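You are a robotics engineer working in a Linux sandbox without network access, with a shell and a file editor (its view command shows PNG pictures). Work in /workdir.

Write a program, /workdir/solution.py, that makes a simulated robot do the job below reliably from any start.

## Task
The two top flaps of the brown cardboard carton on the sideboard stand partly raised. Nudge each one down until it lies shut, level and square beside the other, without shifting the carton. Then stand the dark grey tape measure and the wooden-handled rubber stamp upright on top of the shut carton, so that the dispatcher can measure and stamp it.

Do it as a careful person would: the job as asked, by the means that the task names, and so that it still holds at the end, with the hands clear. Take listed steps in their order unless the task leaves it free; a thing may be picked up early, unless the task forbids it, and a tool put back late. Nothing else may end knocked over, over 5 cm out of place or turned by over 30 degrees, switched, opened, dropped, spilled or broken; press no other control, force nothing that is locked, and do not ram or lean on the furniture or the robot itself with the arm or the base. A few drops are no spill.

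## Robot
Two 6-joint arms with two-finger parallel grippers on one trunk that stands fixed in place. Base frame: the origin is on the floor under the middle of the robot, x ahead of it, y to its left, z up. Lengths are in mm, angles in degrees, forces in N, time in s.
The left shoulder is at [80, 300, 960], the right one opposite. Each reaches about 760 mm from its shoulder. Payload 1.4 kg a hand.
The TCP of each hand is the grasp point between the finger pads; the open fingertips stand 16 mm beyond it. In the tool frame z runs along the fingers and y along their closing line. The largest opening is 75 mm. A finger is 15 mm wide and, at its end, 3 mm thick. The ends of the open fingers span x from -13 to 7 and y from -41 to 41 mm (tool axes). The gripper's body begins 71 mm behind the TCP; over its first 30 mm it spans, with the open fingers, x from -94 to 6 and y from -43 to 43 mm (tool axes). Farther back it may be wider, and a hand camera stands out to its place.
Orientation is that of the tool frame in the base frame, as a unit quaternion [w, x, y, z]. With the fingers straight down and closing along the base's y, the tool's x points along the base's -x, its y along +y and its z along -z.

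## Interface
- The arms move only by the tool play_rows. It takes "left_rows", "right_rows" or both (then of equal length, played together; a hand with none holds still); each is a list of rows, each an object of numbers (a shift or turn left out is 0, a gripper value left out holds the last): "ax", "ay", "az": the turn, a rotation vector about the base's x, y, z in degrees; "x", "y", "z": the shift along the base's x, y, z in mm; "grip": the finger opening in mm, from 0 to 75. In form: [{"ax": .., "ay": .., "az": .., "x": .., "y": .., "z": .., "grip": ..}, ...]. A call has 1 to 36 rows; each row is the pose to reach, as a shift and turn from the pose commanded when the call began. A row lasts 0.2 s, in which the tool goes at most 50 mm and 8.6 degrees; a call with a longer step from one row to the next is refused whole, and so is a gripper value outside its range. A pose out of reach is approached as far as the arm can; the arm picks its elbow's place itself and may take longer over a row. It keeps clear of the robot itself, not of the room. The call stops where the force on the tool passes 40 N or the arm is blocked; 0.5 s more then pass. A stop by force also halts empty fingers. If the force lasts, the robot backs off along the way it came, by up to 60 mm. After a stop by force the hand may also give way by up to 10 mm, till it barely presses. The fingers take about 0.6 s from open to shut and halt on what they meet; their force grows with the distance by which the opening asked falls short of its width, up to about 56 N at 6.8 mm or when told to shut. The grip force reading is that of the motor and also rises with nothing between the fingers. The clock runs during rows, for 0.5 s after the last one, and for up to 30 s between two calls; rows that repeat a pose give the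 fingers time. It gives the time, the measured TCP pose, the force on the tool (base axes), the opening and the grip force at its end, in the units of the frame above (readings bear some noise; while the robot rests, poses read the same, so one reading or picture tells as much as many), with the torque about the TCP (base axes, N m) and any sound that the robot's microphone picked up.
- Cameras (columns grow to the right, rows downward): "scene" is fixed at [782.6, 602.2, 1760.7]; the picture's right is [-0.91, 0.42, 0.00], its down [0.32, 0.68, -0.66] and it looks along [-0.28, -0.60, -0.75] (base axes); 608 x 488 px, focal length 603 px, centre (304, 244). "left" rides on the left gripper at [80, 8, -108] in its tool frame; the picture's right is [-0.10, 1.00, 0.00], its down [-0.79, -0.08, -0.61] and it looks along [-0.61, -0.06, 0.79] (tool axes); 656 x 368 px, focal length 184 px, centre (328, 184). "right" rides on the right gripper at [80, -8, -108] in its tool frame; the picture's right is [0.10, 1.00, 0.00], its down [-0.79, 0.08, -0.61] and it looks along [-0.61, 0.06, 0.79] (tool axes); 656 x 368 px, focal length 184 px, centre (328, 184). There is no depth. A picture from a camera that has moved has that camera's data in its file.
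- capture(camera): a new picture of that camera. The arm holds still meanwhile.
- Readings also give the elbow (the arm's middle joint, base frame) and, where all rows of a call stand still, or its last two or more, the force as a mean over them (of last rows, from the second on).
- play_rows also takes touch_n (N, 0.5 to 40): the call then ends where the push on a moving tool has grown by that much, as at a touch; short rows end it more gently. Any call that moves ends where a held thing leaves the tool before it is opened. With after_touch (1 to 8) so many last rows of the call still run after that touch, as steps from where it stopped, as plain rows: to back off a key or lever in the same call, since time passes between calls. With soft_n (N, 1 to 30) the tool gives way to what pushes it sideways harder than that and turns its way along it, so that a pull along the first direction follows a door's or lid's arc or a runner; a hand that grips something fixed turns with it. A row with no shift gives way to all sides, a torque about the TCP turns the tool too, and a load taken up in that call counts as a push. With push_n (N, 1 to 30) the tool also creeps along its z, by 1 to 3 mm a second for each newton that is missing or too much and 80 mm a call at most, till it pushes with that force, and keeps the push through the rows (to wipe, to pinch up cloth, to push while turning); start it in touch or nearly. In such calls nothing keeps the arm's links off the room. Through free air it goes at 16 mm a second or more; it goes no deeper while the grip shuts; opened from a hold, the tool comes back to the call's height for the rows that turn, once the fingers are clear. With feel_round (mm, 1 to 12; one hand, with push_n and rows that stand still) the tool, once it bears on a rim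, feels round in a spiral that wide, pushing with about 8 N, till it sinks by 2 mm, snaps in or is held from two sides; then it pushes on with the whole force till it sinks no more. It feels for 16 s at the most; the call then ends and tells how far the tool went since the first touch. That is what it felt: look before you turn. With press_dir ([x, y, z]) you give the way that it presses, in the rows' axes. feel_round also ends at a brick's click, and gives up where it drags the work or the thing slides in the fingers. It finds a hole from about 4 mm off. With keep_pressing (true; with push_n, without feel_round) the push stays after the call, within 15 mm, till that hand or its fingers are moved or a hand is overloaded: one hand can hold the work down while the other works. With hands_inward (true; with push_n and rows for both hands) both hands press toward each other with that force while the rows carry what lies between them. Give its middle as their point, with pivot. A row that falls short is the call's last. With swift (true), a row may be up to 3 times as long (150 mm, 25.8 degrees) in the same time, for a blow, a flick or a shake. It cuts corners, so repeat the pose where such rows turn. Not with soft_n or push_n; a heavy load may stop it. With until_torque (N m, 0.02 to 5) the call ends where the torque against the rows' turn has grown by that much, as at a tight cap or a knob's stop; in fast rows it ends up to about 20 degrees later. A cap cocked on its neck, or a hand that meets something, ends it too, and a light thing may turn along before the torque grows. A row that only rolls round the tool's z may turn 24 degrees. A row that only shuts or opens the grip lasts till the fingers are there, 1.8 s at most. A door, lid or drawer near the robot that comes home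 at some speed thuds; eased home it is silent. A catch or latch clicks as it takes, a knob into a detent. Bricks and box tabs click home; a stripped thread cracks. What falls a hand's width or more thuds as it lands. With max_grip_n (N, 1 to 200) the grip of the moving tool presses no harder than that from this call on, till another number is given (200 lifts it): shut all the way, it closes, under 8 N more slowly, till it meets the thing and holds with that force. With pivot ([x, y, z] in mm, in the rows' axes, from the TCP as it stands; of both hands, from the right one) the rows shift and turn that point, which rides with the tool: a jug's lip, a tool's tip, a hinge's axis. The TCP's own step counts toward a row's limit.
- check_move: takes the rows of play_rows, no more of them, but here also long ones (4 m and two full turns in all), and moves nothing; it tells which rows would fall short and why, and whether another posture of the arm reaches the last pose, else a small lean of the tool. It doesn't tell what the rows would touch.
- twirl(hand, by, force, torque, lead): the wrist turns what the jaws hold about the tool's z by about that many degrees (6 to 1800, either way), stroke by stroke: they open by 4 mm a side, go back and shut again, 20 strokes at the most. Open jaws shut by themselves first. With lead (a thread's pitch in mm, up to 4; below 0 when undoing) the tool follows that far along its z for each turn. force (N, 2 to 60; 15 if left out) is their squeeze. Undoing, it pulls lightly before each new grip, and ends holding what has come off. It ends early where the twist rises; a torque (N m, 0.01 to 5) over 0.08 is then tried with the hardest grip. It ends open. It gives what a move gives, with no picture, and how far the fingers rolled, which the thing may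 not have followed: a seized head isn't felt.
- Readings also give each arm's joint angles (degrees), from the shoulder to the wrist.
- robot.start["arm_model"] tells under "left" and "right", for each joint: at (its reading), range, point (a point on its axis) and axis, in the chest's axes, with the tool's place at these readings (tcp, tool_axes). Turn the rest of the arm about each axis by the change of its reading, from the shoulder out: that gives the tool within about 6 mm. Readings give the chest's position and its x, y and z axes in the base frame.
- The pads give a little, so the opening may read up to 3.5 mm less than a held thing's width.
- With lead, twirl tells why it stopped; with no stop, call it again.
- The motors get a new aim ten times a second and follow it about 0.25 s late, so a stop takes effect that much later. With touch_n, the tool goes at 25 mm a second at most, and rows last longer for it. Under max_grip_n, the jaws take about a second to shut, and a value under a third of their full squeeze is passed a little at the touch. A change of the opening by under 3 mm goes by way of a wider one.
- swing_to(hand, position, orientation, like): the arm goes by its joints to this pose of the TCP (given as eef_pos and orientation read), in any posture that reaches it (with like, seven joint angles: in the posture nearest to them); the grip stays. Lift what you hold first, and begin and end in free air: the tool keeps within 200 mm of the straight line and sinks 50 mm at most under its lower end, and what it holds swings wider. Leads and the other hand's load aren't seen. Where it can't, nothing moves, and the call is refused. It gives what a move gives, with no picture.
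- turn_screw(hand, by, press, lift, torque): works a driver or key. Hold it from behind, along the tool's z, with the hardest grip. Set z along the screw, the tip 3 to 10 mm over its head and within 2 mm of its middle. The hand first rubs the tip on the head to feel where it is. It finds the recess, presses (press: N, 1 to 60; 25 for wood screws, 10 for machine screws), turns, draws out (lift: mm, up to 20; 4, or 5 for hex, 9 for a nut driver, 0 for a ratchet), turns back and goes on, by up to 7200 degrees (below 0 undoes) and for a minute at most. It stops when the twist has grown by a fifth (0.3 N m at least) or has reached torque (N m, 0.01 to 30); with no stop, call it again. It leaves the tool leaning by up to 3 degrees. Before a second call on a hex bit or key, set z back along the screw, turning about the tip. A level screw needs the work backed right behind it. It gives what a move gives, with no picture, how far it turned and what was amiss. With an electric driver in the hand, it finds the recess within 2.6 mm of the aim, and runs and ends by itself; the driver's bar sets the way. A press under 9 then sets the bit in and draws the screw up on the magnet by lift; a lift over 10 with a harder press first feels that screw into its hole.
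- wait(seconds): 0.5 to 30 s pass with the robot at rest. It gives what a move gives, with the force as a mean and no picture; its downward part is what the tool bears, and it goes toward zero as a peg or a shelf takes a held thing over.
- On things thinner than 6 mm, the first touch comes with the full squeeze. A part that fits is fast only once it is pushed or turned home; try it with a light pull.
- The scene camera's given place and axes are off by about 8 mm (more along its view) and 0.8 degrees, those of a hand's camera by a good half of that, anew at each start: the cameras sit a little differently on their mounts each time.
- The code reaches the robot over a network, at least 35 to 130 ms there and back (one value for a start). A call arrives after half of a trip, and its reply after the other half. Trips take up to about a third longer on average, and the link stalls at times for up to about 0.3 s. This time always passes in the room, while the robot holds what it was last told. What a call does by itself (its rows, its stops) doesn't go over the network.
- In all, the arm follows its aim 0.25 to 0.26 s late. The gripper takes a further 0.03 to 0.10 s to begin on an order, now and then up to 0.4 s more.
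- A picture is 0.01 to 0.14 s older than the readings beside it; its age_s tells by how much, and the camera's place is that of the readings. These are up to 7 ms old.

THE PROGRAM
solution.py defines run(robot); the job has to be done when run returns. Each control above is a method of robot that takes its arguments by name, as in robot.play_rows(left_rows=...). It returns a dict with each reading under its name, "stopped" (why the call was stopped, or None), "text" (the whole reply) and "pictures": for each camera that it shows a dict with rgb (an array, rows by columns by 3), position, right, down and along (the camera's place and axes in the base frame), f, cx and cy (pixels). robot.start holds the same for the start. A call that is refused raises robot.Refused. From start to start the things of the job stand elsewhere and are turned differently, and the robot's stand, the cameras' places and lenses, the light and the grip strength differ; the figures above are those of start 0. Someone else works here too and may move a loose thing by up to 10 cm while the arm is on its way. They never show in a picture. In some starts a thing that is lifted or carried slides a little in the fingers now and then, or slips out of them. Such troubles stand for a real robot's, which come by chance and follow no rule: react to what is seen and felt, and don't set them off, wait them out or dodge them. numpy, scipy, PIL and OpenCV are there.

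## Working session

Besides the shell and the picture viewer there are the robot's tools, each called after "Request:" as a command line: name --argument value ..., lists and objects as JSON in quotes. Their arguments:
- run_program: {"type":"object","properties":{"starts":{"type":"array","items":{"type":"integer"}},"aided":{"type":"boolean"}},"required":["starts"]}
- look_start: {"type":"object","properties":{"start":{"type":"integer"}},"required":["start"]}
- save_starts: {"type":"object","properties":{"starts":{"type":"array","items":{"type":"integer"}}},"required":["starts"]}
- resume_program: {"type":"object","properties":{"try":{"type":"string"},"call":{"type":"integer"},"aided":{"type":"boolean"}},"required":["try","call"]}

Start 0 reads:
clock: 0.0
left_eef_pos: [306.3, 300.4, 1033.4]
left_orientation: [0.003, -0.001, 1.0, -0.003]
left_contact_force: [1.0, -0.3, -0.4]
left_ft_torque: [0.0, -0.03, 0.01]
left_opening: 74.9
left_gripper_force: 0.1
left_joint angles: [-0.3, 4.7, 0.0, 87.4, 87.5, 89.7, -0.2]
left_elbow: [101.9, 299.9, 1223.1]
right_eef_pos: [236.5, -462.6, 1034.3]
right_orientation: [-0.001, 0.003, 1.0, -0.003]
right_contact_force: [-0.2, 0.7, 0.3]
right_ft_torque: [-0.03, 0.06, -0.03]
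right_opening: 74.9
right_gripper_force: 0.0
right_joint angles: [-36.2, 1.4, 0.0, 90.8, 87.6, 90.4, -35.8]
right_elbow: [81.1, -315.1, 1224.0]
chest position: [0.2, -0.1, 960.2]
chest axes: [[1.0, 0.0, 0.0], [0.0, 1.0, 0.0], [0.0, 0.0, 1.0]]
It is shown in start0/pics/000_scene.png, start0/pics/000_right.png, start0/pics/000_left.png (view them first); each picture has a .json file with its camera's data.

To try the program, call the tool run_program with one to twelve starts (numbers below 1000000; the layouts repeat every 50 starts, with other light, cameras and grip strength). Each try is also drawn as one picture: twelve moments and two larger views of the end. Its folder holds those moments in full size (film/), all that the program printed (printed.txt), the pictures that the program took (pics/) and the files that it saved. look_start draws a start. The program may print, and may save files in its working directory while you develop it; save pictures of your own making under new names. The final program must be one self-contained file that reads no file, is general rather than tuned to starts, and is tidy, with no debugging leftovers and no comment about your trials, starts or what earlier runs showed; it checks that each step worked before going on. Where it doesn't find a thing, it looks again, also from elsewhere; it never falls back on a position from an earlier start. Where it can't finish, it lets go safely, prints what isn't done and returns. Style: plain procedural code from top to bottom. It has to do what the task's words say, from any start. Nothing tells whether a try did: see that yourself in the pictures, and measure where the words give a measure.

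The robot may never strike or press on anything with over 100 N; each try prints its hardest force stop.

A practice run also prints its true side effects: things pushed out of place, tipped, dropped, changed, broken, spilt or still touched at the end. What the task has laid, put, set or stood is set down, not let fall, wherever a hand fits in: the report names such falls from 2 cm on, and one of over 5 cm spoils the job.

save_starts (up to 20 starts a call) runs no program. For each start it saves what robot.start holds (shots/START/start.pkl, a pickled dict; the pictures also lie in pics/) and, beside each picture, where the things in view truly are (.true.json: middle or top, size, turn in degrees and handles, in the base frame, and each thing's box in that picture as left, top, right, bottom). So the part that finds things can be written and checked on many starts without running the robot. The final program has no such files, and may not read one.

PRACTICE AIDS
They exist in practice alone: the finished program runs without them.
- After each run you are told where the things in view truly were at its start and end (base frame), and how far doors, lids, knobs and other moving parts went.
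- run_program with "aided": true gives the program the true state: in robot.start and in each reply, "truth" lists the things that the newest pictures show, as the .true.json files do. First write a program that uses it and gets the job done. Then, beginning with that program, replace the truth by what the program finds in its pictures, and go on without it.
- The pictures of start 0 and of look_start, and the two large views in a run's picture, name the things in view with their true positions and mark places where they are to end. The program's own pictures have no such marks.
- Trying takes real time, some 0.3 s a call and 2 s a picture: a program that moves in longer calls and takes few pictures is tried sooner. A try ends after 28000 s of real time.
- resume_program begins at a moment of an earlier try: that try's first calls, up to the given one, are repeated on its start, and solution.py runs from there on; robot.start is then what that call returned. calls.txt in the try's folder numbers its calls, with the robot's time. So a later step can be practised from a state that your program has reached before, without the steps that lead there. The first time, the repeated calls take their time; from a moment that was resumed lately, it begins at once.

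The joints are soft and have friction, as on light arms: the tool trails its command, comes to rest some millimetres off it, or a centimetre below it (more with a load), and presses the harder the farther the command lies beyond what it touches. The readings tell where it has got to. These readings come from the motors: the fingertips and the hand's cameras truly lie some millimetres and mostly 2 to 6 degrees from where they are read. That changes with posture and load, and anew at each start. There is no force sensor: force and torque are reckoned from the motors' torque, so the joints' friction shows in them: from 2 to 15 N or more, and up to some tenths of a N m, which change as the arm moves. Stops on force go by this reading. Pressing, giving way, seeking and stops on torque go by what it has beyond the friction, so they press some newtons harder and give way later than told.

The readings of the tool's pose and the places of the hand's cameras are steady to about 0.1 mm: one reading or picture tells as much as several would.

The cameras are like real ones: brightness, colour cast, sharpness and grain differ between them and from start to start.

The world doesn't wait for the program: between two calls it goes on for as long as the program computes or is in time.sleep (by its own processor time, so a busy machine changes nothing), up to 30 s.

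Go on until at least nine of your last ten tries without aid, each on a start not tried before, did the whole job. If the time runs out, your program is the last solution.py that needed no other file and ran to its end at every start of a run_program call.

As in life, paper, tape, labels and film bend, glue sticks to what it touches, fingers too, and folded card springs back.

```bash
cd /workdir && ls -laR . | head -50 && cat start0/pics/*.json; nproc; python3 -c "import cv2, scipy, numpy; print(cv2.__version__, scipy.__version__, numpy.__version__)"; python3 --version
```

```text
.:
total 16
drwxr-xr-x  4 agent agent 4096 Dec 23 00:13 .
drwxr-xr-x 22 root  root  4096 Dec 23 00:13 ..
drwxr-xr-x  2 agent agent 4096 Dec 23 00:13 pics
drwxr-xr-x  3 agent agent 4096 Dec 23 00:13 start0

./pics:
total 8
drwxr-xr-x 2 agent agent 4096 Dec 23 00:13 .
drwxr-xr-x 4 agent agent 4096 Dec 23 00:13 ..

./start0:
total 12
drwxr-xr-x 3 agent agent 4096 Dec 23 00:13 .
drwxr-xr-x 4 agent agent 4096 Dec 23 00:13 ..
drwxr-xr-x 2 agent agent 4096 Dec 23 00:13 pics

./start0/pics:
total 1124
drwxr-xr-x 2 agent agent   4096 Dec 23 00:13 .
drwxr-xr-x 3 agent agent   4096 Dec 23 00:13 ..
-rw-r--r-- 1 agent agent    198 Jan  1  1970 000_left.json
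-rw-r--r-- 1 agent agent 358430 Jan  1  1970 000_left.png
-rw-r--r-- 1 agent agent    197 Jan  1  1970 000_right.json
-rw-r--r-- 1 agent agent 339830 Jan  1  1970 000_right.png
-rw-r--r-- 1 agent agent    194 Jan  1  1970 000_scene.json
-rw-r--r-- 1 agent agent 426003 Jan  1  1970 000_scene.png
{"position": [225.7, 308.9, 1141.1], "right": [0.0941, 0.9956, -0.0056], "down": [0.7841, -0.0707, 0.6166], "along": [0.6134, -0.0624, -0.7873], "f": 184.4, "cx": 328.0, "cy": 184.0, "age_s": 0.026}{"position": [156.1, -469.3, 1142.9], "right": [-0.0924, 0.9957, -0.0081], "down": [0.7885, 0.0781, 0.6101], "along": [0.6081, 0.0501, -0.7923], "f": 184.4, "cx": 328.0, "cy": 184.0, "age_s": 0.04}{"position": [782.6, 602.2, 1760.7], "right": [-0.908, 0.4189, 0.0], "down": [0.3156, 0.684, -0.6577], "along": [-0.2755, -0.5972, -0.7533], "f": 603.4, "cx": 304.0, "cy": 244.0, "age_s": 0.053}2
4.12.0 1.16.1 2.3.5
Python 3.13.15
```

View /workdir/start0/pics/000_scene.png

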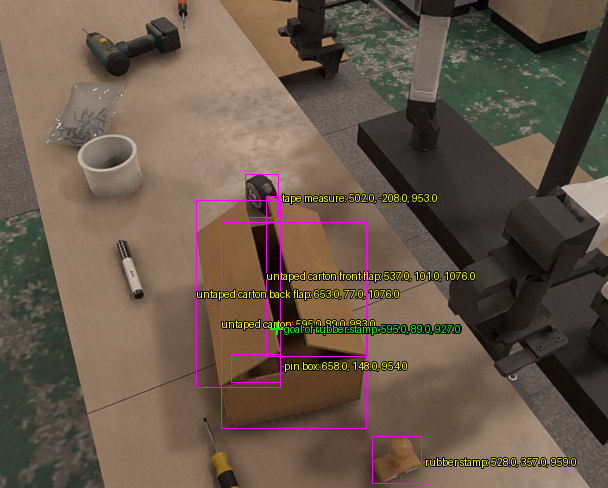

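View /workdir/start0/pics/000_right.png

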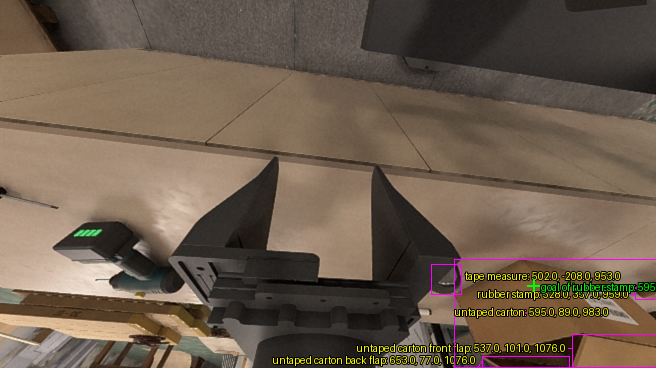

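View /workdir/start0/pics/000_left.png

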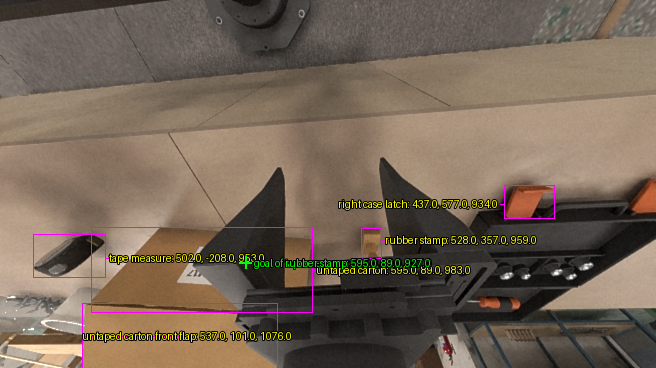

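Request:
save_starts --starts '[0,1,2,3,4,5,6,7,8,9,10,11,12,13,14,15,16,17,18,19]'

```text
shots/0: start.pkl, pics/000_scene.true.json, pics/000_right.true.json, pics/000_left.true.json
shots/1: start.pkl, pics/000_scene.true.json, pics/000_right.true.json, pics/000_left.true.json
shots/2: start.pkl, pics/000_scene.true.json, pics/000_right.true.json, pics/000_left.true.json
shots/3: start.pkl, pics/000_scene.true.json, pics/000_right.true.json, pics/000_left.true.json
shots/4: start.pkl, pics/000_scene.true.json, pics/000_right.true.json, pics/000_left.true.json
shots/5: start.pkl, pics/000_scene.true.json, pics/000_right.true.json, pics/000_left.true.json
shots/6: start.pkl, pics/000_scene.true.json, pics/000_right.true.json, pics/000_left.true.json
shots/7: start.pkl, pics/000_scene.true.json, pics/000_right.true.json, pics/000_left.true.json
shots/8: start.pkl, pics/000_scene.true.json, pics/000_right.true.json, pics/000_left.true.json
shots/9: start.pkl, pics/000_scene.true.json, pics/000_right.true.json, pics/000_left.true.json
shots/10: start.pkl, pics/000_scene.true.json, pics/000_right.true.json, pics/000_left.true.json
shots/11: start.pkl, pics/000_scene.true.json, pics/000_right.true.json, pics/000_left.true.json
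shots/12: start.pkl, pics/000_scene.true.json, pics/000_right.true.json, pics/000_left.true.json
shots/13: start.pkl, pics/000_scene.true.json, pics/000_right.true.json, pics/000_left.true.json
shots/14: start.pkl, pics/000_scene.true.json, pics/000_right.true.json, pics/000_left.true.json
shots/15: start.pkl, pics/000_scene.true.json, pics/000_right.true.json, pics/000_left.true.json
shots/16: start.pkl, pics/000_scene.true.json, pics/000_right.true.json, pics/000_left.true.json
shots/17: start.pkl, pics/000_scene.true.json, pics/000_right.true.json, pics/000_left.true.json
shots/18: start.pkl, pics/000_scene.true.json, pics/000_right.true.json, pics/000_left.true.json
shots/19: start.pkl, pics/000_scene.true.json, pics/000_right.true.json, pics/000_left.true.json
```

```bash
cd /workdir && ls -R shots/0; for f in shots/0/pics/*.true.json; do echo $f; cat $f; echo; done; python3 -c "
import pickle
d=pickle.load(open('shots/0/start.pkl','rb'))
for k,v in d.items():
    if k=='pictures':
        for c,p in v.items(): print(c,{a:(b.shape if a=='rgb' else b) for a,b in p.items()})
    else: print(k,':',v)
"
```

```text
shots/0:
pics
start.pkl

shots/0/pics:
000_left.json
000_left.png
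000_left.true.json
000_right.json
000_right.png
000_right.true.json
000_scene.json
000_scene.png
000_scene.true.json
shots/0/pics/000_left.true.json
{"time_s": 0.0, "things": [{"name": "untaped carton front flap", "centre": [537.0, 101.0, 1076.0], "handles": [[571.0, 94.0, 1101.0]], "moves": "turns", "axis": [-0.2, -0.98, 0.0], "pivot": [497.0, 109.0, 1048.0], "now": 34.8, "shut_open": [0.0, 170.0], "box": [82, 303, 277, 368]}, {"name": "untaped carton back flap", "centre": [653.0, 77.0, 1076.0], "handles": [[619.0, 84.0, 1101.0]], "moves": "turns", "axis": [0.2, 0.98, 0.0], "pivot": [693.0, 69.0, 1048.0], "now": 34.9, "shut_open": [0.0, 170.0]}, {"name": "tape measure", "centre": [502.0, -208.0, 953.0], "size": [72.0, 32.0, 67.0], "yaw": 104.0, "tilt": 1, "foot_top_z": [920.0, 987.0], "box": [33, 234, 105, 277]}, {"name": "untaped carton", "centre": [595.0, 89.0, 983.0], "size": [280.0, 200.0, 126.0], "yaw": -101.0, "tilt": 0, "foot_top_z": [920.0, 1045.0], "box": [91, 227, 312, 312]}, {"name": "rubber stamp", "centre": [528.0, 357.0, 959.0], "size": [62.0, 32.0, 78.0], "yaw": 177.0, "tilt": 0, "foot_top_z": [920.0, 998.0], "handles": [[528.0, 357.0, 981.0]], "box": [361, 228, 381, 258]}, {"name": "right case latch", "centre": [437.0, 577.0, 934.0], "handles": [[421.0, 577.0, 930.0]], "moves": "turns", "axis": [0.0, -1.0, 0.0], "pivot": [462.0, 577.0, 940.0], "now": 100.0, "shut_open": [0.0, 100.0], "box": [504, 185, 554, 218]}, {"name": "pin box", "centre": [658.0, 148.0, 954.0], "size": [100.0, 72.0, 60.0], "yaw": -101.0, "tilt": 0, "foot_top_z": [924.0, 984.0]}]}
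shots/0/pics/000_right.true.json
{"time_s": 0.0, "things": [{"name": "untaped carton front flap", "centre": [537.0, 101.0, 1076.0], "handles": [[571.0, 94.0, 1101.0]], "moves": "turns", "axis": [-0.2, -0.98, 0.0], "pivot": [497.0, 109.0, 1048.0], "now": 34.8, "shut_open": [0.0, 170.0], "box": [572, 334, 656, 368]}, {"name": "untaped carton back flap", "centre": [653.0, 77.0, 1076.0], "handles": [[619.0, 84.0, 1101.0]], "moves": "turns", "axis": [0.2, 0.98, 0.0], "pivot": [693.0, 69.0, 1048.0], "now": 34.9, "shut_open": [0.0, 170.0], "box": [482, 356, 569, 368]}, {"name": "tape measure", "centre": [502.0, -208.0, 953.0], "size": [72.0, 32.0, 67.0], "yaw": 104.0, "tilt": 1, "foot_top_z": [920.0, 987.0], "box": [431, 264, 461, 294]}, {"name": "untaped carton", "centre": [595.0, 89.0, 983.0], "size": [280.0, 200.0, 126.0], "yaw": -101.0, "tilt": 0, "foot_top_z": [920.0, 1045.0], "box": [454, 259, 656, 367]}, {"name": "rubber stamp", "centre": [528.0, 357.0, 959.0], "size": [62.0, 32.0, 78.0], "yaw": 177.0, "tilt": 0, "foot_top_z": [920.0, 998.0], "handles": [[528.0, 357.0, 981.0]], "box": [635, 284, 656, 299]}, {"name": "right case latch", "centre": [437.0, 577.0, 934.0], "handles": [[421.0, 577.0, 930.0]], "moves": "turns", "axis": [0.0, -1.0, 0.0], "pivot": [462.0, 577.0, 940.0], "now": 100.0, "shut_open": [0.0, 100.0]}, {"name": "pin box", "centre": [658.0, 148.0, 954.0], "size": [100.0, 72.0, 60.0], "yaw": -101.0, "tilt": 0, "foot_top_z": [924.0, 984.0]}]}
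shots/0/pics/000_scene.true.json
{"time_s": 0.0, "things": [{"name": "untaped carton front flap", "centre": [537.0, 101.0, 1076.0], "handles": [[571.0, 94.0, 1101.0]], "moves": "turns", "axis": [-0.2, -0.98, 0.0], "pivot": [497.0, 109.0, 1048.0], "now": 34.8, "shut_open": [0.0, 170.0], "box": [266, 196, 367, 356]}, {"name": "untaped carton back flap", "centre": [653.0, 77.0, 1076.0], "handles": [[619.0, 84.0, 1101.0]], "moves": "turns", "axis": [0.2, 0.98, 0.0], "pivot": [693.0, 69.0, 1048.0], "now": 34.9, "shut_open": [0.0, 170.0], "box": [196, 200, 280, 387]}, {"name": "tape measure", "centre": [502.0, -208.0, 953.0], "size": [72.0, 32.0, 67.0], "yaw": 104.0, "tilt": 1, "foot_top_z": [920.0, 987.0], "box": [245, 174, 278, 217]}, {"name": "untaped carton", "centre": [595.0, 89.0, 983.0], "size": [280.0, 200.0, 126.0], "yaw": -101.0, "tilt": 0, "foot_top_z": [920.0, 1045.0], "box": [221, 222, 366, 428]}, {"name": "rubber stamp", "centre": [528.0, 357.0, 959.0], "size": [62.0, 32.0, 78.0], "yaw": 177.0, "tilt": 0, "foot_top_z": [920.0, 998.0], "handles": [[528.0, 357.0, 981.0]], "box": [372, 436, 421, 483]}, {"name": "right case latch", "centre": [437.0, 577.0, 934.0], "handles": [[421.0, 577.0, 930.0]], "moves": "turns", "axis": [0.0, -1.0, 0.0], "pivot": [462.0, 577.0, 940.0], "now": 100.0, "shut_open": [0.0, 100.0]}, {"name": "pin box", "centre": [658.0, 148.0, 954.0], "size": [100.0, 72.0, 60.0], "yaw": -101.0, "tilt": 0, "foot_top_z": [924.0, 984.0], "box": [231, 354, 280, 382]}]}
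stopped : None
text : clock: 0.0
left_eef_pos: [306.3, 300.4, 1033.4]
left_orientation: [0.003, -0.001, 1.0, -0.003]
left_contact_force: [1.0, -0.3, -0.4]
left_ft_torque: [0.0, -0.03, 0.01]
left_opening: 74.9
left_gripper_force: 0.1
left_joint angles: [-0.3, 4.7, 0.0, 87.4, 87.5, 89.7, -0.2]
left_elbow: [101.9, 299.9, 1223.1]
right_eef_pos: [236.5, -462.6, 1034.3]
right_orientation: [-0.001, 0.003, 1.0, -0.003]
right_contact_force: [-0.2, 0.7, 0.3]
right_ft_torque: [-0.03, 0.06, -0.03]
right_opening: 74.9
right_gripper_force: 0.0
right_joint angles: [-36.2, 1.4, 0.0, 90.8, 87.6, 90.4, -35.8]
right_elbow: [81.1, -315.1, 1224.0]
chest position: [0.2, -0.1, 960.2]
chest axes: [[1.0, 0.0, 0.0], [0.0, 1.0, 0.0], [0.0, 0.0, 1.0]]
clock : 0.0
left_eef_pos : [306.3, 300.4, 1033.4]
left_orientation : [0.003, -0.001, 1.0, -0.003]
left_contact_force : [1.0, -0.3, -0.4]
left_ft_torque : [0.0, -0.03, 0.01]
left_opening : 74.9
left_gripper_force : 0.1
left_joint angles : [-0.3, 4.7, 0.0, 87.4, 87.5, 89.7, -0.2]
left_elbow : [101.9, 299.9, 1223.1]
right_eef_pos : [236.5, -462.6, 1034.3]
right_orientation : [-0.001, 0.003, 1.0, -0.003]
right_contact_force : [-0.2, 0.7, 0.3]
right_ft_torque : [-0.03, 0.06, -0.03]
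right_opening : 74.9
right_gripper_force : 0.0
right_joint angles : [-36.2, 1.4, 0.0, 90.8, 87.6, 90.4, -35.8]
right_elbow : [81.1, -315.1, 1224.0]
chest position : [0.2, -0.1, 960.2]
chest axes : [[1.0, 0.0, 0.0], [0.0, 1.0, 0.0], [0.0, 0.0, 1.0]]
scene {'position': array([ 782.6,  602.2, 1760.7]), 'right': array([-0.908 ,  0.4189,  0.    ]), 'down': array([ 0.3156,  0.684 , -0.6577]), 'along': array([-0.2755, -0.5972, -0.7533]), 'f': 603.4, 'cx': 304.0, 'cy': 244.0, 'age_s': 0.053, 'rgb': (488, 608, 3)}
right {'position': array([ 156.1, -469.3, 1142.9]), 'right': array([-0.0924,  0.9957, -0.0081]), 'down': array([0.7885, 0.0781, 0.6101]), 'along': array([ 0.6081,  0.0501, -0.7923]), 'f': 184.4, 'cx': 328.0, 'cy': 184.0, 'age_s': 0.04, 'rgb': (368, 656, 3)}
left {'position': array([ 225.7,  308.9, 1141.1]), 'right': array([ 0.0941,  0.9956, -0.0056]), 'down': array([ 0.7841, -0.0707,  0.6166]), 'along': array([ 0.6134, -0.0624, -0.7873]), 'f': 184.4, 'cx': 328.0, 'cy': 184.0, 'age_s': 0.026, 'rgb': (368, 656, 3)}
arm_model : {'left': {'at': [-0.28, 4.74, 0.0, 87.4, 87.52, 89.67, -0.2], 'range': [[-148.0, 173.0], [-88.0, 118.0], [0.0, 0.0], [2.0, 175.0], [-88.0, 88.0], [2.0, 178.0], [-118.0, 118.0]], 'point': [[60.0, 300.0, -40.9], [80.0, 300.1, 0.0], [80.0, 300.1, 0.0], [101.8, 300.2, 263.1], [348.9, 301.4, 313.9], [388.8, 301.6, 240.1], [349.5, 301.2, 204.6]], 'axis': [[0.0, 0.0, -1.0], [-0.0048, 1.0, 0.0], [0.0, 0.0, 0.0], [-0.0048, 1.0, 0.0], [-0.0048, 1.0, 0.0], [1.0, 0.0048, 0.0059], [-0.0059, 0.0058, 1.0]], 'slides': [False, False, False, False, False, False, False], 'tcp': [306.3, 300.4, 73.4], 'tool_axes': [[-1.0, -0.0014, -0.0059], [-0.0013, 1.0, -0.0058], [0.0059, -0.0058, -1.0]]}, 'right': {'at': [-36.23, 1.35, 0.0, 90.8, 87.65, 90.4, -35.84], 'range': [[-148.0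, 173.0], [-88.0, 118.0], [0.0, 0.0], [2.0, 175.0], [-88.0, 88.0], [2.0, 178.0], [-118.0, 118.0]], 'point': [[60.0, -300.0, -40.9], [76.1, -311.8, 0.0], [76.1, -311.8, 0.0], [81.2, -315.5, 263.9], [280.5, -461.5, 314.7], [312.5, -485.0, 240.8], [280.6, -462.0, 205.4]], 'axis': [[0.0, 0.0, 1.0], [0.591, 0.8067, 0.0], [0.0, 0.0, 0.0], [0.591, 0.8067, 0.0], [0.591, 0.8067, 0.0], [-0.8067, 0.591, -0.0035], [-0.0013, -0.0077, -1.0]], 'slides': [False, False, False, False, False, False, False], 'tcp': [236.5, -462.7, 74.4], 'tool_axes': [[-1.0, 0.0068, 0.0012], [0.0068, 0.9999, -0.0077], [-0.0013, -0.0077, -1.0]]}}
```

Request:
save_starts --starts '[20,21,22,23,24,25,26,27,28,29,30,31,32,33,34,35,36,37,38,39]'

```text
shots/20: start.pkl, pics/000_scene.true.json, pics/000_right.true.json, pics/000_left.true.json
shots/21: start.pkl, pics/000_scene.true.json, pics/000_right.true.json, pics/000_left.true.json
shots/22: start.pkl, pics/000_scene.true.json, pics/000_right.true.json, pics/000_left.true.json
shots/23: start.pkl, pics/000_scene.true.json, pics/000_right.true.json, pics/000_left.true.json
shots/24: start.pkl, pics/000_scene.true.json, pics/000_right.true.json, pics/000_left.true.json
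shots/25: start.pkl, pics/000_scene.true.json, pics/000_right.true.json, pics/000_left.true.json
shots/26: start.pkl, pics/000_scene.true.json, pics/000_right.true.json, pics/000_left.true.json
shots/27: start.pkl, pics/000_scene.true.json, pics/000_right.true.json, pics/000_left.true.json
shots/28: start.pkl, pics/000_scene.true.json, pics/000_right.true.json, pics/000_left.true.json
shots/29: start.pkl, pics/000_scene.true.json, pics/000_right.true.json, pics/000_left.true.json
shots/30: start.pkl, pics/000_scene.true.json, pics/000_right.true.json, pics/000_left.true.json
shots/31: start.pkl, pics/000_scene.true.json, pics/000_right.true.json, pics/000_left.true.json
shots/32: start.pkl, pics/000_scene.true.json, pics/000_right.true.json, pics/000_left.true.json
shots/33: start.pkl, pics/000_scene.true.json, pics/000_right.true.json, pics/000_left.true.json
shots/34: start.pkl, pics/000_scene.true.json, pics/000_right.true.json, pics/000_left.true.json
shots/35: start.pkl, pics/000_scene.true.json, pics/000_right.true.json, pics/000_left.true.json
shots/36: start.pkl, pics/000_scene.true.json, pics/000_right.true.json, pics/000_left.true.json
shots/37: start.pkl, pics/000_scene.true.json, pics/000_right.true.json, pics/000_left.true.json
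shots/38: start.pkl, pics/000_scene.true.json, pics/000_right.true.json, pics/000_left.true.json
shots/39: start.pkl, pics/000_scene.true.json, pics/000_right.true.json, pics/000_left.true.json
```

```bash
cd /workdir && mkdir -p dev && cat > dev/common.py <<'E'
import pickle, json, numpy as np, cv2, glob
def load(s):
    d=pickle.load(open(f'/workdir/shots/{s}/start.pkl','rb'))
    T={}
    for c in ('left','right','scene'):
        for t in json.load(open(f'/workdir/shots/{s}/pics/000_{c}.true.json'))['things']:
            e=T.setdefault(t['name'],dict(t)); e.pop('box',None)
            if 'box' in t: e['box_'+c]=t['box']
    return d,T
E
cat > dev/tab.py <<'E'
from common import *
for s in range(40):
    d,T=load(s)
    c=T['untaped carton']; 
    print(s,'cart',c['centre'],c['size'],c['yaw'],c['foot_top_z'],'flaps',[(t['name'][15:],t['now'],t['pivot'][2]) for n,t in T.items() if 'flap' in n])
    for n in ('tape measure','rubber stamp'):
        t=T.get(n)
        if t: print('    ',n,t['centre'],t['size'],t['yaw'],t['tilt'],t.get('box_scene'))
        else: print('    ',n,'NOT SEEN')
    p=d['pictures']['scene']
    print('     cam',p['position'],p['along'],p['f'],'chest',d['chest position'],d['left_eef_pos'],d['right_eef_pos'])
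    print('     other',[(n,t['centre']) for n,t in T.items() if 'untaped' not in n and n not in('tape measure','rubber stamp')])
E
cd dev && python3 tab.py | sed 's/\.0\b//g'
```

```text
0 cart [595, 89, 983] [280, 200, 126] -101 [920, 1045] flaps [('front flap', 34.8, 1048), ('back flap', 34.9, 1048)]
     tape measure [502, -208, 953] [72, 32, 67] 104 1 [245, 174, 278, 217]
     rubber stamp [528, 357, 959] [62, 32, 78] 177 0 [372, 436, 421, 483]
     cam [ 782.6  602.2 1760.7] [-0.2755 -0.5972 -0.7533] 603.4 chest [0.2, -0.1, 960.2] [306.3, 300.4, 1033.4] [236.5, -462.6, 1034.3]
     other [('right case latch', [437, 577, 934]), ('pin box', [658, 148, 954])]
1 cart [525, -24, 983] [280, 200, 126] 43 [920, 1045] flaps [('front flap', 34.8, 1048), ('back flap', 34.9, 1048)]
     tape measure [510, -281, 953] [72, 32, 67] -73 1 [193, 207, 233, 248]
     rubber stamp [694, 261, 959] [62, 32, 78] 100 0 [374, 417, 429, 480]
     cam [1086.6  446.6 1549.8] [-0.6301 -0.5347 -0.563 ] 569.8 chest [-0.1, -0.1, 960.1] [306.6, 300.2, 885.4] [306.2, -302.4, 884.4]
     other [('pin box', [440, -36, 954]), ('bolt box', [527, 47, 954]), ('right case latch', [537, 577, 934]), ('fourth sideboard door', [421, 280, 477])]
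2 cart [527, 29, 983] [280, 200, 126] 96 [920, 1045] flaps [('front flap', 34.8, 1048), ('back flap', 34.9, 1048)]
     tape measure [681, -323, 953] [72, 32, 67] 91 1 [394, 395, 427, 457]
     rubber stamp [497, 333, 959] [62, 32, 78] 84 0 [308, 142, 322, 167]
     cam [ 553.9 -691.5 1656.4] [-0.0637  0.719  -0.6921] 519 chest [-0.1, 0, 959.9] [302.1, 301.6, 890] [306.8, -300.2, 884.6]
     other [('pin box', [485, -46, 954]), ('right case latch', [537, 577, 934]), ('fourth sideboard door', [421, 280, 477])]
3 cart [476, -26, 983] [280, 200, 126] 118 [920, 1045] flaps [('front flap', 34.8, 1048), ('back flap', 34.9, 1048)]
     tape measure [685, -146, 953] [72, 32, 67] 168 1 [375, 382, 429, 440]
     rubber stamp [445, 265, 959] [62, 32, 78] 146 0 [357, 163, 385, 205]
     cam [ 780.  -633.4 1791.8] [-0.3376  0.5985 -0.7265] 670.4 chest [-0.2, 0.2, 960] [306, 297.6, 1033.4] [238.1, -460.8, 1034.3]
     other [('bolt box', [408, -6, 954]), ('right case latch', [487, 627, 934]), ('pin box', [465, -111, 954])]
4 cart [693, 42, 983] [280, 200, 126] 89 [920, 1045] flaps [('front flap', 34.8, 1048), ('back flap', 34.9, 1048)]
     tape measure [449, -148, 953] [72, 32, 67] 136 1 [308, 187, 353, 228]
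     rubber stamp [582, 214, 959] [62, 32, 78] 0 0 [348, 417, 394, 457]
     cam [ 775.4  376.2 1896.2] [-0.2352 -0.4439 -0.8647] 670.4 chest [0.1, 0, 960] [308.3, 302.1, 1032.7] [237, -463.1, 1034.3]
     other [('right case latch', [487, 627, 934]), ('bolt box', [644, 93, 954])]
5 cart [543, 8, 983] [280, 200, 126] 37 [920, 1045] flaps [('front flap', 34.8, 1048), ('back flap', 34.9, 1048)]
     tape measure [583, -315, 953] [72, 32, 67] 39 1 [124, 231, 156, 283]
     rubber stamp [536, 246, 959] [62, 32, 78] 157 0 [440, 399, 492, 454]
     cam [1020.3  362.2 1718.8] [-0.5742 -0.4502 -0.6838] 670.4 chest [0.1, -0, 960] [305.6, 300, 885.5] [306.3, -300.3, 884.4]
     other [('pin box', [457, 6, 954]), ('bolt box', [553, 78, 954]), ('right case latch', [537, 577, 934]), ('fourth sideboard door', [421, 280, 477])]
6 cart [552, 26, 983] [280, 200, 126] 98 [920, 1045] flaps [('front flap', 34.8, 1048), ('back flap', 34.9, 1048)]
     tape measure [441, -226, 953] [72, 32, 67] -146 1 [224, 366, 276, 413]
     rubber stamp [698, 302, 959] [62, 32, 78] -168 0 [499, 202, 535, 244]
     cam [ 761.8 -694.8 1744.4] [-0.3312  0.667  -0.6674] 670.4 chest [0, 0.1, 960] [306.9, 302.7, 1033.3] [236.7, -462.9, 1034.6]
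     other [('bolt box', [495, 68, 954]), ('right case latch', [487, 627, 934]), ('pin box', [513, -51, 954])]
7 cart [694, 40, 983] [280, 200, 126] 104 [920, 1045] flaps [('front flap', 34.8, 1048), ('back flap', 34.9, 1048)]
     tape measure [636, -192, 953] [72, 32, 67] -75 1 [330, 389, 362, 458]
     rubber stamp [493, 255, 959] [62, 32, 78] 149 0 [304, 183, 338, 228]
     cam [ 737.5 -703.8 1652.9] [-0.1966  0.7587 -0.6211] 670.4 chest [0.1, -0.2, 960.1] [302.8, 300.2, 888.8] [307.3, -302.6, 884.6]
     other [('right case latch', [537, 577, 934]), ('fourth sideboard door', [421, 280, 477]), ('pin box', [662, -40, 954])]
8 cart [516, 47, 983] [280, 200, 126] 163 [920, 1045] flaps [('front flap', 34.8, 1048), ('back flap', 34.9, 1048)]
     tape measure [569, -339, 953] [72, 32, 67] -1 1 [149, 346, 174, 390]
     rubber stamp [505, 230, 959] [62, 32, 78] 146 0 [426, 296, 450, 333]
     cam [1255.7 -138.6 2111. ] [-0.6367  0.0585 -0.7689] 670.4 chest [0.2, -0.1, 959.9] [305.7, 300.6, 1033.1] [236.1, -459.6, 1033.8]
     other [('right case latch', [487, 527, 934]), ('bolt box', [454, 14, 954]), ('pin box', [568, -21, 954]), ('hex socket', [670, 510, 936])]
9 cart [531, 6, 983] [280, 200, 126] -156 [920, 1045] flaps [('front flap', 34.8, 1048), ('back flap', 34.9, 1048)]
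     tape measure [494, -230, 953] [72, 32, 67] -37 1 [198, 185, 238, 223]
     rubber stamp [649, 248, 959] [62, 32, 78] -126 0 [353, 417, 384, 464]
     cam [ 913.7  345.2 1809. ] [-0.436  -0.3921 -0.81  ] 597.5 chest [0, -0, 959.9] [306.2, 297.8, 1033.2] [236.8, -462.4, 1034.4]
     other [('right case latch', [487, 627, 934]), ('bolt box', [505, -60, 954]), ('pin box', [615, -12, 954])]
10 cart [632, -5, 983] [280, 200, 126] 6 [920, 1045] flaps [('front flap', 34.8, 1048), ('back flap', 34.9, 1048)]
     tape measure [486, -319, 953] [72, 32, 67] -54 1 [97, 240, 145, 284]
     rubber stamp [517, 325, 959] [62, 32, 78] 98 0 [485, 314, 528, 354]
     cam [1138.   130.6 1829.4] [-0.6491 -0.1246 -0.7505] 670.4 chest [-0.2, -0.2, 960] [305.7, 298.3, 1032.1] [237.5, -463.6, 1035.2]
     other [('right case latch', [437, 527, 934]), ('tool case', [560, 615, 937]), ('left case latch', [437, 703, 934])]
11 cart [516, 80, 983] [280, 200, 126] -159 [920, 1045] flaps [('front flap', 34.8, 1048), ('back flap', 34.9, 1048)]
     tape measure [554, -164, 953] [72, 32, 67] 126 1 [161, 322, 202, 363]
     rubber stamp [395, 290, 959] [62, 32, 78] 6 0 [417, 309, 436, 352]
     cam [1490.6  310.2 1741.8] [-0.847  -0.2211 -0.4834] 670.4 chest [-0, -0.1, 960] [306.5, 297.6, 1033.4] [237.3, -463.9, 1034.8]
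     other [('right case latch', [437, 527, 934]), ('bolt box', [487, 16, 954]), ('pin box', [599, 58, 954]), ('hex socket', [620, 510, 936]), ('tool case', [560, 615, 937]), ('left case latch', [437, 703, 934])]
12 cart [546, 101, 983] [280, 200, 126] -8 [920, 1045] flaps [('front flap', 34.8, 1048), ('back flap', 34.9, 1048)]
     tape measure [584, -130, 953] [72, 32, 67] -58 1 [141, 364, 196, 421]
     rubber stamp [661, 279, 959] [62, 32, 78] 15 0 [437, 374, 477, 427]
     cam [1096.9  -28.5 1797.9] [-0.6732  0.106  -0.7318] 670.4 chest [-0, 0.1, 960] [303.6, 300.1, 1031.8] [236.7, -462.4, 1034.6]
     other [('pin box', [484, 161, 954]), ('bolt box', [603, 143, 954]), ('right case latch', [487, 627, 934])]
13 cart [572, -85, 983] [280, 200, 126] -177 [920, 1045] flaps [('front flap', 34.8, 1048), ('back flap', 34.9, 1048)]
     tape measure [609, -263, 953] [72, 32, 67] 43 1 [126, 376, 179, 434]
     rubber stamp [568, 241, 959] [62, 32, 78] -39 0 [469, 316, 504, 367]
     cam [1129.4 -116.1 1781.1] [-0.6859  0.1007 -0.7207] 670.4 chest [0, 0, 959.9] [306.4, 299, 1033.3] [235.4, -459.3, 1033.9]
     other [('right case latch', [437, 577, 934]), ('hex socket', [620, 560, 936])]
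14 cart [702, -27, 983] [280, 200, 126] -70 [920, 1045] flaps [('front flap', 34.8, 1048), ('back flap', 34.9, 1048)]
     tape measure [542, -317, 953] [72, 32, 67] 86 1 [300, 133, 321, 171]
     rubber stamp [477, 311, 959] [62, 32, 78] -83 0 [279, 410, 300, 453]
     cam [ 406.7  587.6 1781.8] [ 0.1054 -0.6072 -0.7875] 530.7 chest [-0.2, -0.1, 960] [307.4, 301.3, 885.1] [305.8, -302, 884.6]
     other [('right case latch', [537, 577, 934]), ('fourth sideboard door', [421, 280, 477])]
15 cart [598, 66, 983] [280, 200, 126] -35 [920, 1045] flaps [('front flap', 34.8, 1048), ('back flap', 34.9, 1048)]
     tape measure [722, -259, 953] [72, 32, 67] -167 1 [235, 399, 284, 461]
     rubber stamp [517, 305, 959] [62, 32, 78] -46 0 [449, 202, 467, 243]
     cam [1119.6 -428.2 1633.7] [-0.6524  0.4059 -0.64  ] 553.3 chest [-0.1, -0.1, 960] [306.7, 299.8, 885.5] [308.3, -299.7, 885]
     other [('pin box', [569, 147, 954]), ('bolt box', [668, 79, 954]), ('right case latch', [587, 627, 934]), ('fourth sideboard door', [471, 330, 477])]
16 cart [482, 54, 983] [280, 200, 126] 0 [920, 1045] flaps [('front flap', 34.8, 1048), ('back flap', 34.8, 1048)]
     tape measure [559, -304, 953] [72, 32, 67] 52 1 [168, 293, 200, 335]
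     rubber stamp [565, 214, 959] [62, 32, 78] 38 0 [420, 365, 449, 404]
     cam [1196.9  152.8 2088. ] [-0.6029 -0.1827 -0.7766] 670.4 chest [-0, 0, 960] [306.1, 301.3, 1034] [237.3, -462.5, 1034.5]
     other [('right case latch', [437, 527, 934]), ('bolt box', [532, 104, 954]), ('hex socket', [620, 510, 936]), ('tool case', [560, 615, 937]), ('left case latch', [437, 703, 934])]
17 cart [652, -18, 983] [280, 200, 126] -165 [920, 1045] flaps [('front flap', 34.8, 1048), ('back flap', 34.8, 1048)]
     tape measure [686, -267, 953] [72, 32, 67] 160 1 [88, 331, 142, 390]
     rubber stamp [497, 271, 959] [62, 32, 78] 106 0 [478, 328, 524, 374]
     cam [1211.8  204.4 1702. ] [-0.7323 -0.247  -0.6346] 670.4 chest [-0.2, 0.2, 960] [305.8, 300.3, 885.2] [306.9, -302.3, 884.4]
     other [('right case latch', [537, 577, 934]), ('bolt box', [617, -80, 954]), ('fourth sideboard door', [421, 280, 477])]
18 cart [690, -19, 983] [280, 200, 126] -53 [920, 1045] flaps [('front flap', 34.8, 1048), ('back flap', 34.9, 1048)]
     tape measure [611, -308, 953] [72, 32, 67] -138 1 [296, 174, 325, 204]
     rubber stamp [608, 241, 959] [62, 32, 78] -44 0 [179, 312, 205, 359]
     cam [ 200.5  687.6 1571.3] [ 0.3175 -0.7294 -0.6059] 470.3 chest [0.1, -0, 959.9] [308.1, 302.8, 883.6] [307, -300.1, 884.4]
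     other [('right case latch', [587, 627, 934]), ('fourth sideboard door', [471, 330, 477])]
19 cart [467, 72, 983] [280, 200, 126] 118 [920, 1045] flaps [('front flap', 34.8, 1048), ('back flap', 34.9, 1048)]
     tape measure [529, -167, 953] [72, 32, 67] 38 1 [271, 385, 327, 437]
     rubber stamp [496, 306, 959] [62, 32, 78] 145 0 [439, 225, 469, 272]
     cam [ 915.6 -626.6 1631.2] [-0.5299  0.635  -0.5622] 670.4 chest [-0.2, -0.1, 960.1] [307.5, 302.1, 1033.4] [236.6, -463.2, 1034.5]
     other [('bolt box', [399, 93, 954]), ('pin box', [455, -13, 954]), ('right case latch', [437, 627, 934]), ('hex socket', [620, 610, 936])]
20 cart [482, 124, 983] [280, 200, 126] 177 [920, 1045] flaps [('front flap', 34.8, 1048), ('back flap', 34.8, 1048)]
     tape measure [498, -209, 953] [72, 32, 67] 15 1 [162, 347, 192, 400]
     rubber stamp [462, 417, 959] [62, 32, 78] -170 0 [518, 317, 552, 364]
     cam [1223.   -50.3 1661.8] [-0.8379  0.0556 -0.543 ] 595.2 chest [0.1, 0.1, 960] [306.3, 300.6, 1032.7] [238, -464.1, 1034.9]
     other [('bolt box', [430, 77, 954]), ('pin box', [549, 71, 954]), ('right case latch', [437, 627, 934])]
21 cart [532, 50, 983] [280, 200, 126] 3 [920, 1045] flaps [('front flap', 34.8, 1048), ('back flap', 34.9, 1048)]
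     tape measure [664, -219, 953] [72, 32, 67] -114 1 [162, 367, 205, 410]
     rubber stamp [580, 208, 959] [62, 32, 78] -151 0 [401, 336, 432, 378]
     cam [1348.8    3.5 1969.3] [-0.7187 -0.0229 -0.695 ] 670.4 chest [0.1, -0.1, 960] [306.2, 300.1, 884.7] [306.2, -300.6, 884.5]
     other [('pin box', [460, 96, 954]), ('bolt box', [579, 102, 954]), ('right case latch', [537, 577, 934]), ('fourth sideboard door', [421, 280, 477])]
22 cart [493, -1, 983] [280, 200, 126] -159 [920, 1045] flaps [('front flap', 34.8, 1048), ('back flap', 34.8, 1048)]
     tape measure [566, -315, 953] [72, 32, 67] 120 1 [130, 256, 168, 288]
     rubber stamp [532, 308, 959] [62, 32, 78] 48 0 [416, 371, 445, 415]
     cam [1274.5  457.5 1943.6] [-0.642  -0.3831 -0.6642] 670.4 chest [-0.1, 0.1, 960.2] [306.3, 302.3, 1033.4] [236.8, -463.2, 1035]
     other [('right case latch', [437, 577, 934]), ('bolt box', [464, -65, 954]), ('pin box', [576, -23, 954])]
23 cart [567, 38, 983] [280, 200, 126] -65 [920, 1045] flaps [('front flap', 34.8, 1048), ('back flap', 34.9, 1048)]
     tape measure [577, -254, 953] [72, 32, 67] -79 1 [268, 402, 311, 474]
     rubber stamp [640, 277, 959] [62, 32, 78] 74 0 [456, 228, 488, 272]
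     cam [ 840.8 -657.5 1575.8] [-0.4324  0.6941 -0.5755] 600.5 chest [-0.2, 0, 960.1] [307, 299.7, 885.2] [306.7, -299.9, 884.8]
     other [('pin box', [583, 123, 954]), ('right case latch', [587, 627, 934]), ('bolt box', [633, 14, 954]), ('fourth sideboard door', [471, 330, 477])]
24 cart [621, -63, 983] [280, 200, 126] 75 [920, 1045] flaps [('front flap', 34.8, 1048), ('back flap', 34.9, 1048)]
     tape measure [513, -375, 953] [72, 32, 67] 82 1 [289, 123, 306, 158]
     rubber stamp [610, 289, 959] [62, 32, 78] -38 0 [271, 412, 309, 446]
     cam [ 617.7  493.9 1873.4] [-0.0751 -0.53   -0.8446] 516.9 chest [-0.2, -0.2, 960] [306.2, 302.8, 1033.2] [236.5, -462.8, 1034.6]
     other [('right case latch', [437, 577, 934]), ('hex socket', [620, 560, 936]), ('bolt box', [586, -2, 954])]
25 cart [520, -37, 983] [280, 200, 126] 61 [920, 1045] flaps [('front flap', 34.8, 1048), ('back flap', 34.9, 1048)]
     tape measure [569, -262, 953] [72, 32, 67] 76 1 [392, 373, 424, 433]
     rubber stamp [431, 207, 959] [62, 32, 78] -119 0 [247, 156, 274, 201]
     cam [ 346.4 -655.9 1840. ] [ 0.1202  0.6138 -0.7802] 670.4 chest [0.1, 0, 960] [305.7, 299.6, 1033.6] [235.5, -458.7, 1034.8]
     other [('right case latch', [437, 577, 934]), ('bolt box', [500, 31, 954]), ('pin box', [443, -75, 954]), ('hex socket', [620, 560, 936])]
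26 cart [498, -76, 983] [280, 200, 126] -14 [920, 1045] flaps [('front flap', 34.8, 1048), ('back flap', 34.9, 1048)]
     tape measure [558, -308, 953] [72, 32, 67] 96 1 [148, 385, 203, 436]
     rubber stamp [403, 204, 959] [62, 32, 78] -82 0 [480, 293, 523, 339]
     cam [1169.  -156.4 1666.6] [-0.8065  0.0485 -0.5893] 670.4 chest [0.1, 0, 960] [302.9, 302.8, 1033.1] [236.4, -462.5, 1034.3]
     other [('right case latch', [437, 527, 934]), ('tool case', [560, 615, 937]), ('bolt box', [559, -40, 954]), ('left case latch', [437, 703, 934])]
27 cart [446, -65, 983] [280, 200, 126] -109 [920, 1045] flaps [('front flap', 34.8, 1048), ('back flap', 34.9, 1048)]
     tape measure [521, -378, 953] [72, 32, 67] -151 1 [129, 182, 172, 232]
     rubber stamp [408, 166, 959] [62, 32, 78] 128 0 [366, 416, 416, 462]
     cam [ 683.3  378.1 1821.4] [-0.3119 -0.5026 -0.8063] 670.4 chest [0, 0.1, 960.2] [306.3, 301.8, 1033.2] [236.7, -462.3, 1034.5]
     other [('right case latch', [437, 527, 934]), ('pin box', [516, -14, 954]), ('tool case', [560, 615, 937]), ('left case latch', [437, 703, 934])]
28 cart [642, -7, 983] [280, 200, 126] -9 [920, 1045] flaps [('front flap', 34.8, 1048), ('back flap', 34.9, 1048)]
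     tape measure [669, -195, 953] [72, 32, 67] -159 1 [242, 357, 282, 421]
     rubber stamp [571, 191, 959] [62, 32, 78] 49 0 [486, 292, 531, 344]
     cam [1263.3 -180.  1691.4] [-0.7754  0.0781 -0.6266] 670.4 chest [0.1, -0.1, 960] [306.3, 302.2, 1032.6] [236.4, -463.5, 1034.6]
     other [('right case latch', [487, 577, 934]), ('pin box', [580, 53, 954])]
29 cart [517, 101, 983] [280, 200, 126] -65 [920, 1045] flaps [('front flap', 34.8, 1048), ('back flap', 34.9, 1048)]
     tape measure [556, -301, 953] [72, 32, 67] -45 1 [301, 372, 326, 422]
     rubber stamp [591, 320, 959] [62, 32, 78] -101 0 [478, 222, 505, 257]
     cam [1051.5 -927.3 1840.9] [-0.5101  0.6291 -0.5865] 670.4 chest [0.1, -0.1, 960.1] [305.4, 301.6, 1033.4] [236.9, -463.7, 1034.6]
     other [('pin box', [532, 186, 954]), ('right case latch', [437, 577, 934]), ('bolt box', [584, 77, 954]), ('hex socket', [620, 560, 936])]
30 cart [648, 24, 983] [280, 200, 126] -8 [920, 1045] flaps [('front flap', 34.8, 1048), ('back flap', 34.9, 1048)]
     tape measure [531, -267, 953] [72, 32, 67] 55 1 [98, 303, 150, 359]
     rubber stamp [560, 287, 959] [62, 32, 78] 41 0 [489, 310, 538, 370]
     cam [1318.9    2.4 1551.2] [-8.689e-01 -5.000e-04 -4.950e-01] 670.4 chest [0.1, -0, 960.1] [305, 299.8, 883.7] [306.2, -300.3, 882.6]
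     other [('right case latch', [587, 527, 934]), ('fourth sideboard door', [471, 230, 477])]
31 cart [458, 95, 983] [280, 200, 126] 78 [920, 1045] flaps [('front flap', 34.8, 1048), ('back flap', 34.9, 1048)]
     tape measure [567, -143, 953] [72, 32, 67] 35 1 [168, 168, 210, 216]
     rubber stamp [472, 340, 959] [62, 32, 78] -156 0 [296, 415, 342, 463]
     cam [ 556.6  591.8 1770.5] [-0.1636 -0.5616 -0.8111] 609.5 chest [0.1, 0, 960.1] [306.2, 302.8, 1033.3] [237.7, -461, 1033.5]
     other [('bolt box', [419, 154, 954]), ('pin box', [395, 37, 954]), ('right case latch', [487, 627, 934])]
32 cart [515, -95, 983] [280, 200, 126] -78 [920, 1045] flaps [('front flap', 34.8, 1048), ('back flap', 34.9, 1048)]
     tape measure [543, -415, 953] [72, 32, 67] -43 1 [332, 395, 386, 461]
     rubber stamp [624, 273, 959] [62, 32, 78] -3 0 [388, 141, 416, 175]
     cam [ 513.  -844.5 1606.9] [-0.089   0.7759 -0.6245] 553.9 chest [0, -0, 959.9] [305.8, 300.5, 1032.7] [236.9, -462.9, 1034.5]
     other [('right case latch', [487, 527, 934]), ('pin box', [549, -16, 954])]
33 cart [691, -66, 983] [280, 200, 126] 87 [920, 1045] flaps [('front flap', 34.8, 1048), ('back flap', 34.9, 1048)]
     tape measure [464, -210, 953] [72, 32, 67] -39 1 [286, 172, 328, 210]
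     rubber stamp [510, 302, 959] [62, 32, 78] -63 0 [445, 426, 495, 473]
     cam [ 858.4  457.8 1847.2] [-0.3094 -0.5029 -0.8071] 658.1 chest [0.1, 0, 960] [306, 302.5, 1033.7] [236.6, -462.5, 1034.7]
     other [('right case latch', [487, 527, 934])]
34 cart [520, 114, 983] [280, 200, 126] 152 [920, 1045] flaps [('front flap', 34.8, 1048), ('back flap', 34.8, 1048)]
     tape measure [544, -309, 953] [72, 32, 67] 146 1 [108, 359, 156, 417]
     rubber stamp [493, 327, 959] [62, 32, 78] -166 0 [508, 293, 544, 340]
     cam [1068.2 -101.6 1841.7] [-0.6501  0.0825 -0.7554] 670.4 chest [0.1, 0.1, 960] [302.4, 300.1, 1032.4] [238.1, -461.5, 1034.2]
     other [('bolt box', [452, 93, 954]), ('pin box', [558, 37, 954]), ('right case latch', [487, 627, 934])]
35 cart [523, -20, 983] [280, 200, 126] 161 [920, 1045] flaps [('front flap', 34.8, 1048), ('back flap', 34.8, 1048)]
     tape measure [662, -264, 953] [72, 32, 67] 155 1 [159, 400, 203, 474]
     rubber stamp [540, 263, 959] [62, 32, 78] 91 0 [465, 261, 506, 309]
     cam [1177.5 -283.1 1542.4] [-0.7832  0.3017 -0.5436] 586.7 chest [0.1, -0.1, 960.1] [307.2, 298.2, 885.6] [307.9, -302.3, 884.9]
     other [('bolt box', [459, -51, 954]), ('pin box', [573, -90, 954]), ('right case latch', [537, 577, 934]), ('fourth sideboard door', [421, 280, 477])]
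36 cart [561, -21, 983] [280, 200, 126] 176 [920, 1045] flaps [('front flap', 34.8, 1048), ('back flap', 34.9, 1048)]
     tape measure [513, -303, 953] [72, 32, 67] 121 1 [97, 339, 153, 396]
     rubber stamp [581, 310, 959] [62, 32, 78] 120 0 [510, 283, 551, 331]
     cam [ 987.6 -151.9 1798.5] [-0.584   0.1582 -0.7962] 640.3 chest [0, 0, 960.1] [306.5, 300.9, 884.3] [307.9, -297.4, 883.7]
     other [('right case latch', [537, 577, 934]), ('pin box', [627, -76, 954]), ('fourth sideboard door', [421, 280, 477])]
37 cart [554, -11, 983] [280, 200, 126] -68 [920, 1045] flaps [('front flap', 34.8, 1048), ('back flap', 34.9, 1048)]
     tape measure [582, -311, 953] [72, 32, 67] 51 1 [255, 388, 303, 424]
     rubber stamp [384, 292, 959] [62, 32, 78] -159 0 [428, 123, 462, 161]
     cam [ 851.  -480.2 1869.6] [-0.4281  0.369  -0.825 ] 611.5 chest [-0, -0.1, 960.1] [303.2, 298.6, 1033.4] [236.9, -462.6, 1034.7]
     other [('right case latch', [437, 577, 934])]
38 cart [491, -61, 983] [280, 200, 126] 9 [920, 1045] flaps [('front flap', 34.8, 1048), ('back flap', 34.9, 1048)]
     tape measure [412, -240, 953] [72, 32, 67] -145 1 [198, 201, 224, 244]
     rubber stamp [647, 247, 959] [62, 32, 78] -3 0 [403, 401, 433, 444]
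     cam [ 885.7  142.5 1845.1] [-0.479  -0.1841 -0.8583] 546.4 chest [0, 0, 959.9] [310.1, 300.3, 1033.1] [238.8, -464.1, 1034.5]
     other [('bolt box', [532, -4, 954]), ('right case latch', [487, 627, 934])]
39 cart [564, -18, 983] [280, 200, 126] 24 [920, 1045] flaps [('front flap', 34.8, 1048), ('back flap', 34.9, 1048)]
     tape measure [481, -328, 953] [72, 32, 67] 123 1 [138, 268, 174, 303]
     rubber stamp [551, 184, 959] [62, 32, 78] -166 0 [363, 344, 383, 390]
     cam [1460.2  432.6 1749.3] [-0.7967 -0.3443 -0.4968] 670.4 chest [-0.1, 0.2, 960] [307.6, 302.7, 1032.7] [237.8, -463.5, 1034.8]
     other [('right case latch', [487, 577, 934]), ('bolt box', [590, 48, 954])]
```

```bash
cd /workdir/dev && cat > mont.py <<'E'
from common import *
for k in range(0,40,6):
    ims=[]
    for s in range(k,k+6):
        if s<40:
            d,T=load(s); im=d['pictures']['scene']['rgb'][:,:,::-1].copy()
        else: im=np.zeros((488,608,3),np.uint8)
        cv2.putText(im,str(s),(5,25),0,0.9,(0,255,255),2); ims.append(im)
    cv2.imwrite(f'm{k}.png',np.vstack([np.hstack(ims[:3]),np.hstack(ims[3:])]))
E
python3 mont.py
```

```text
(no output)
```

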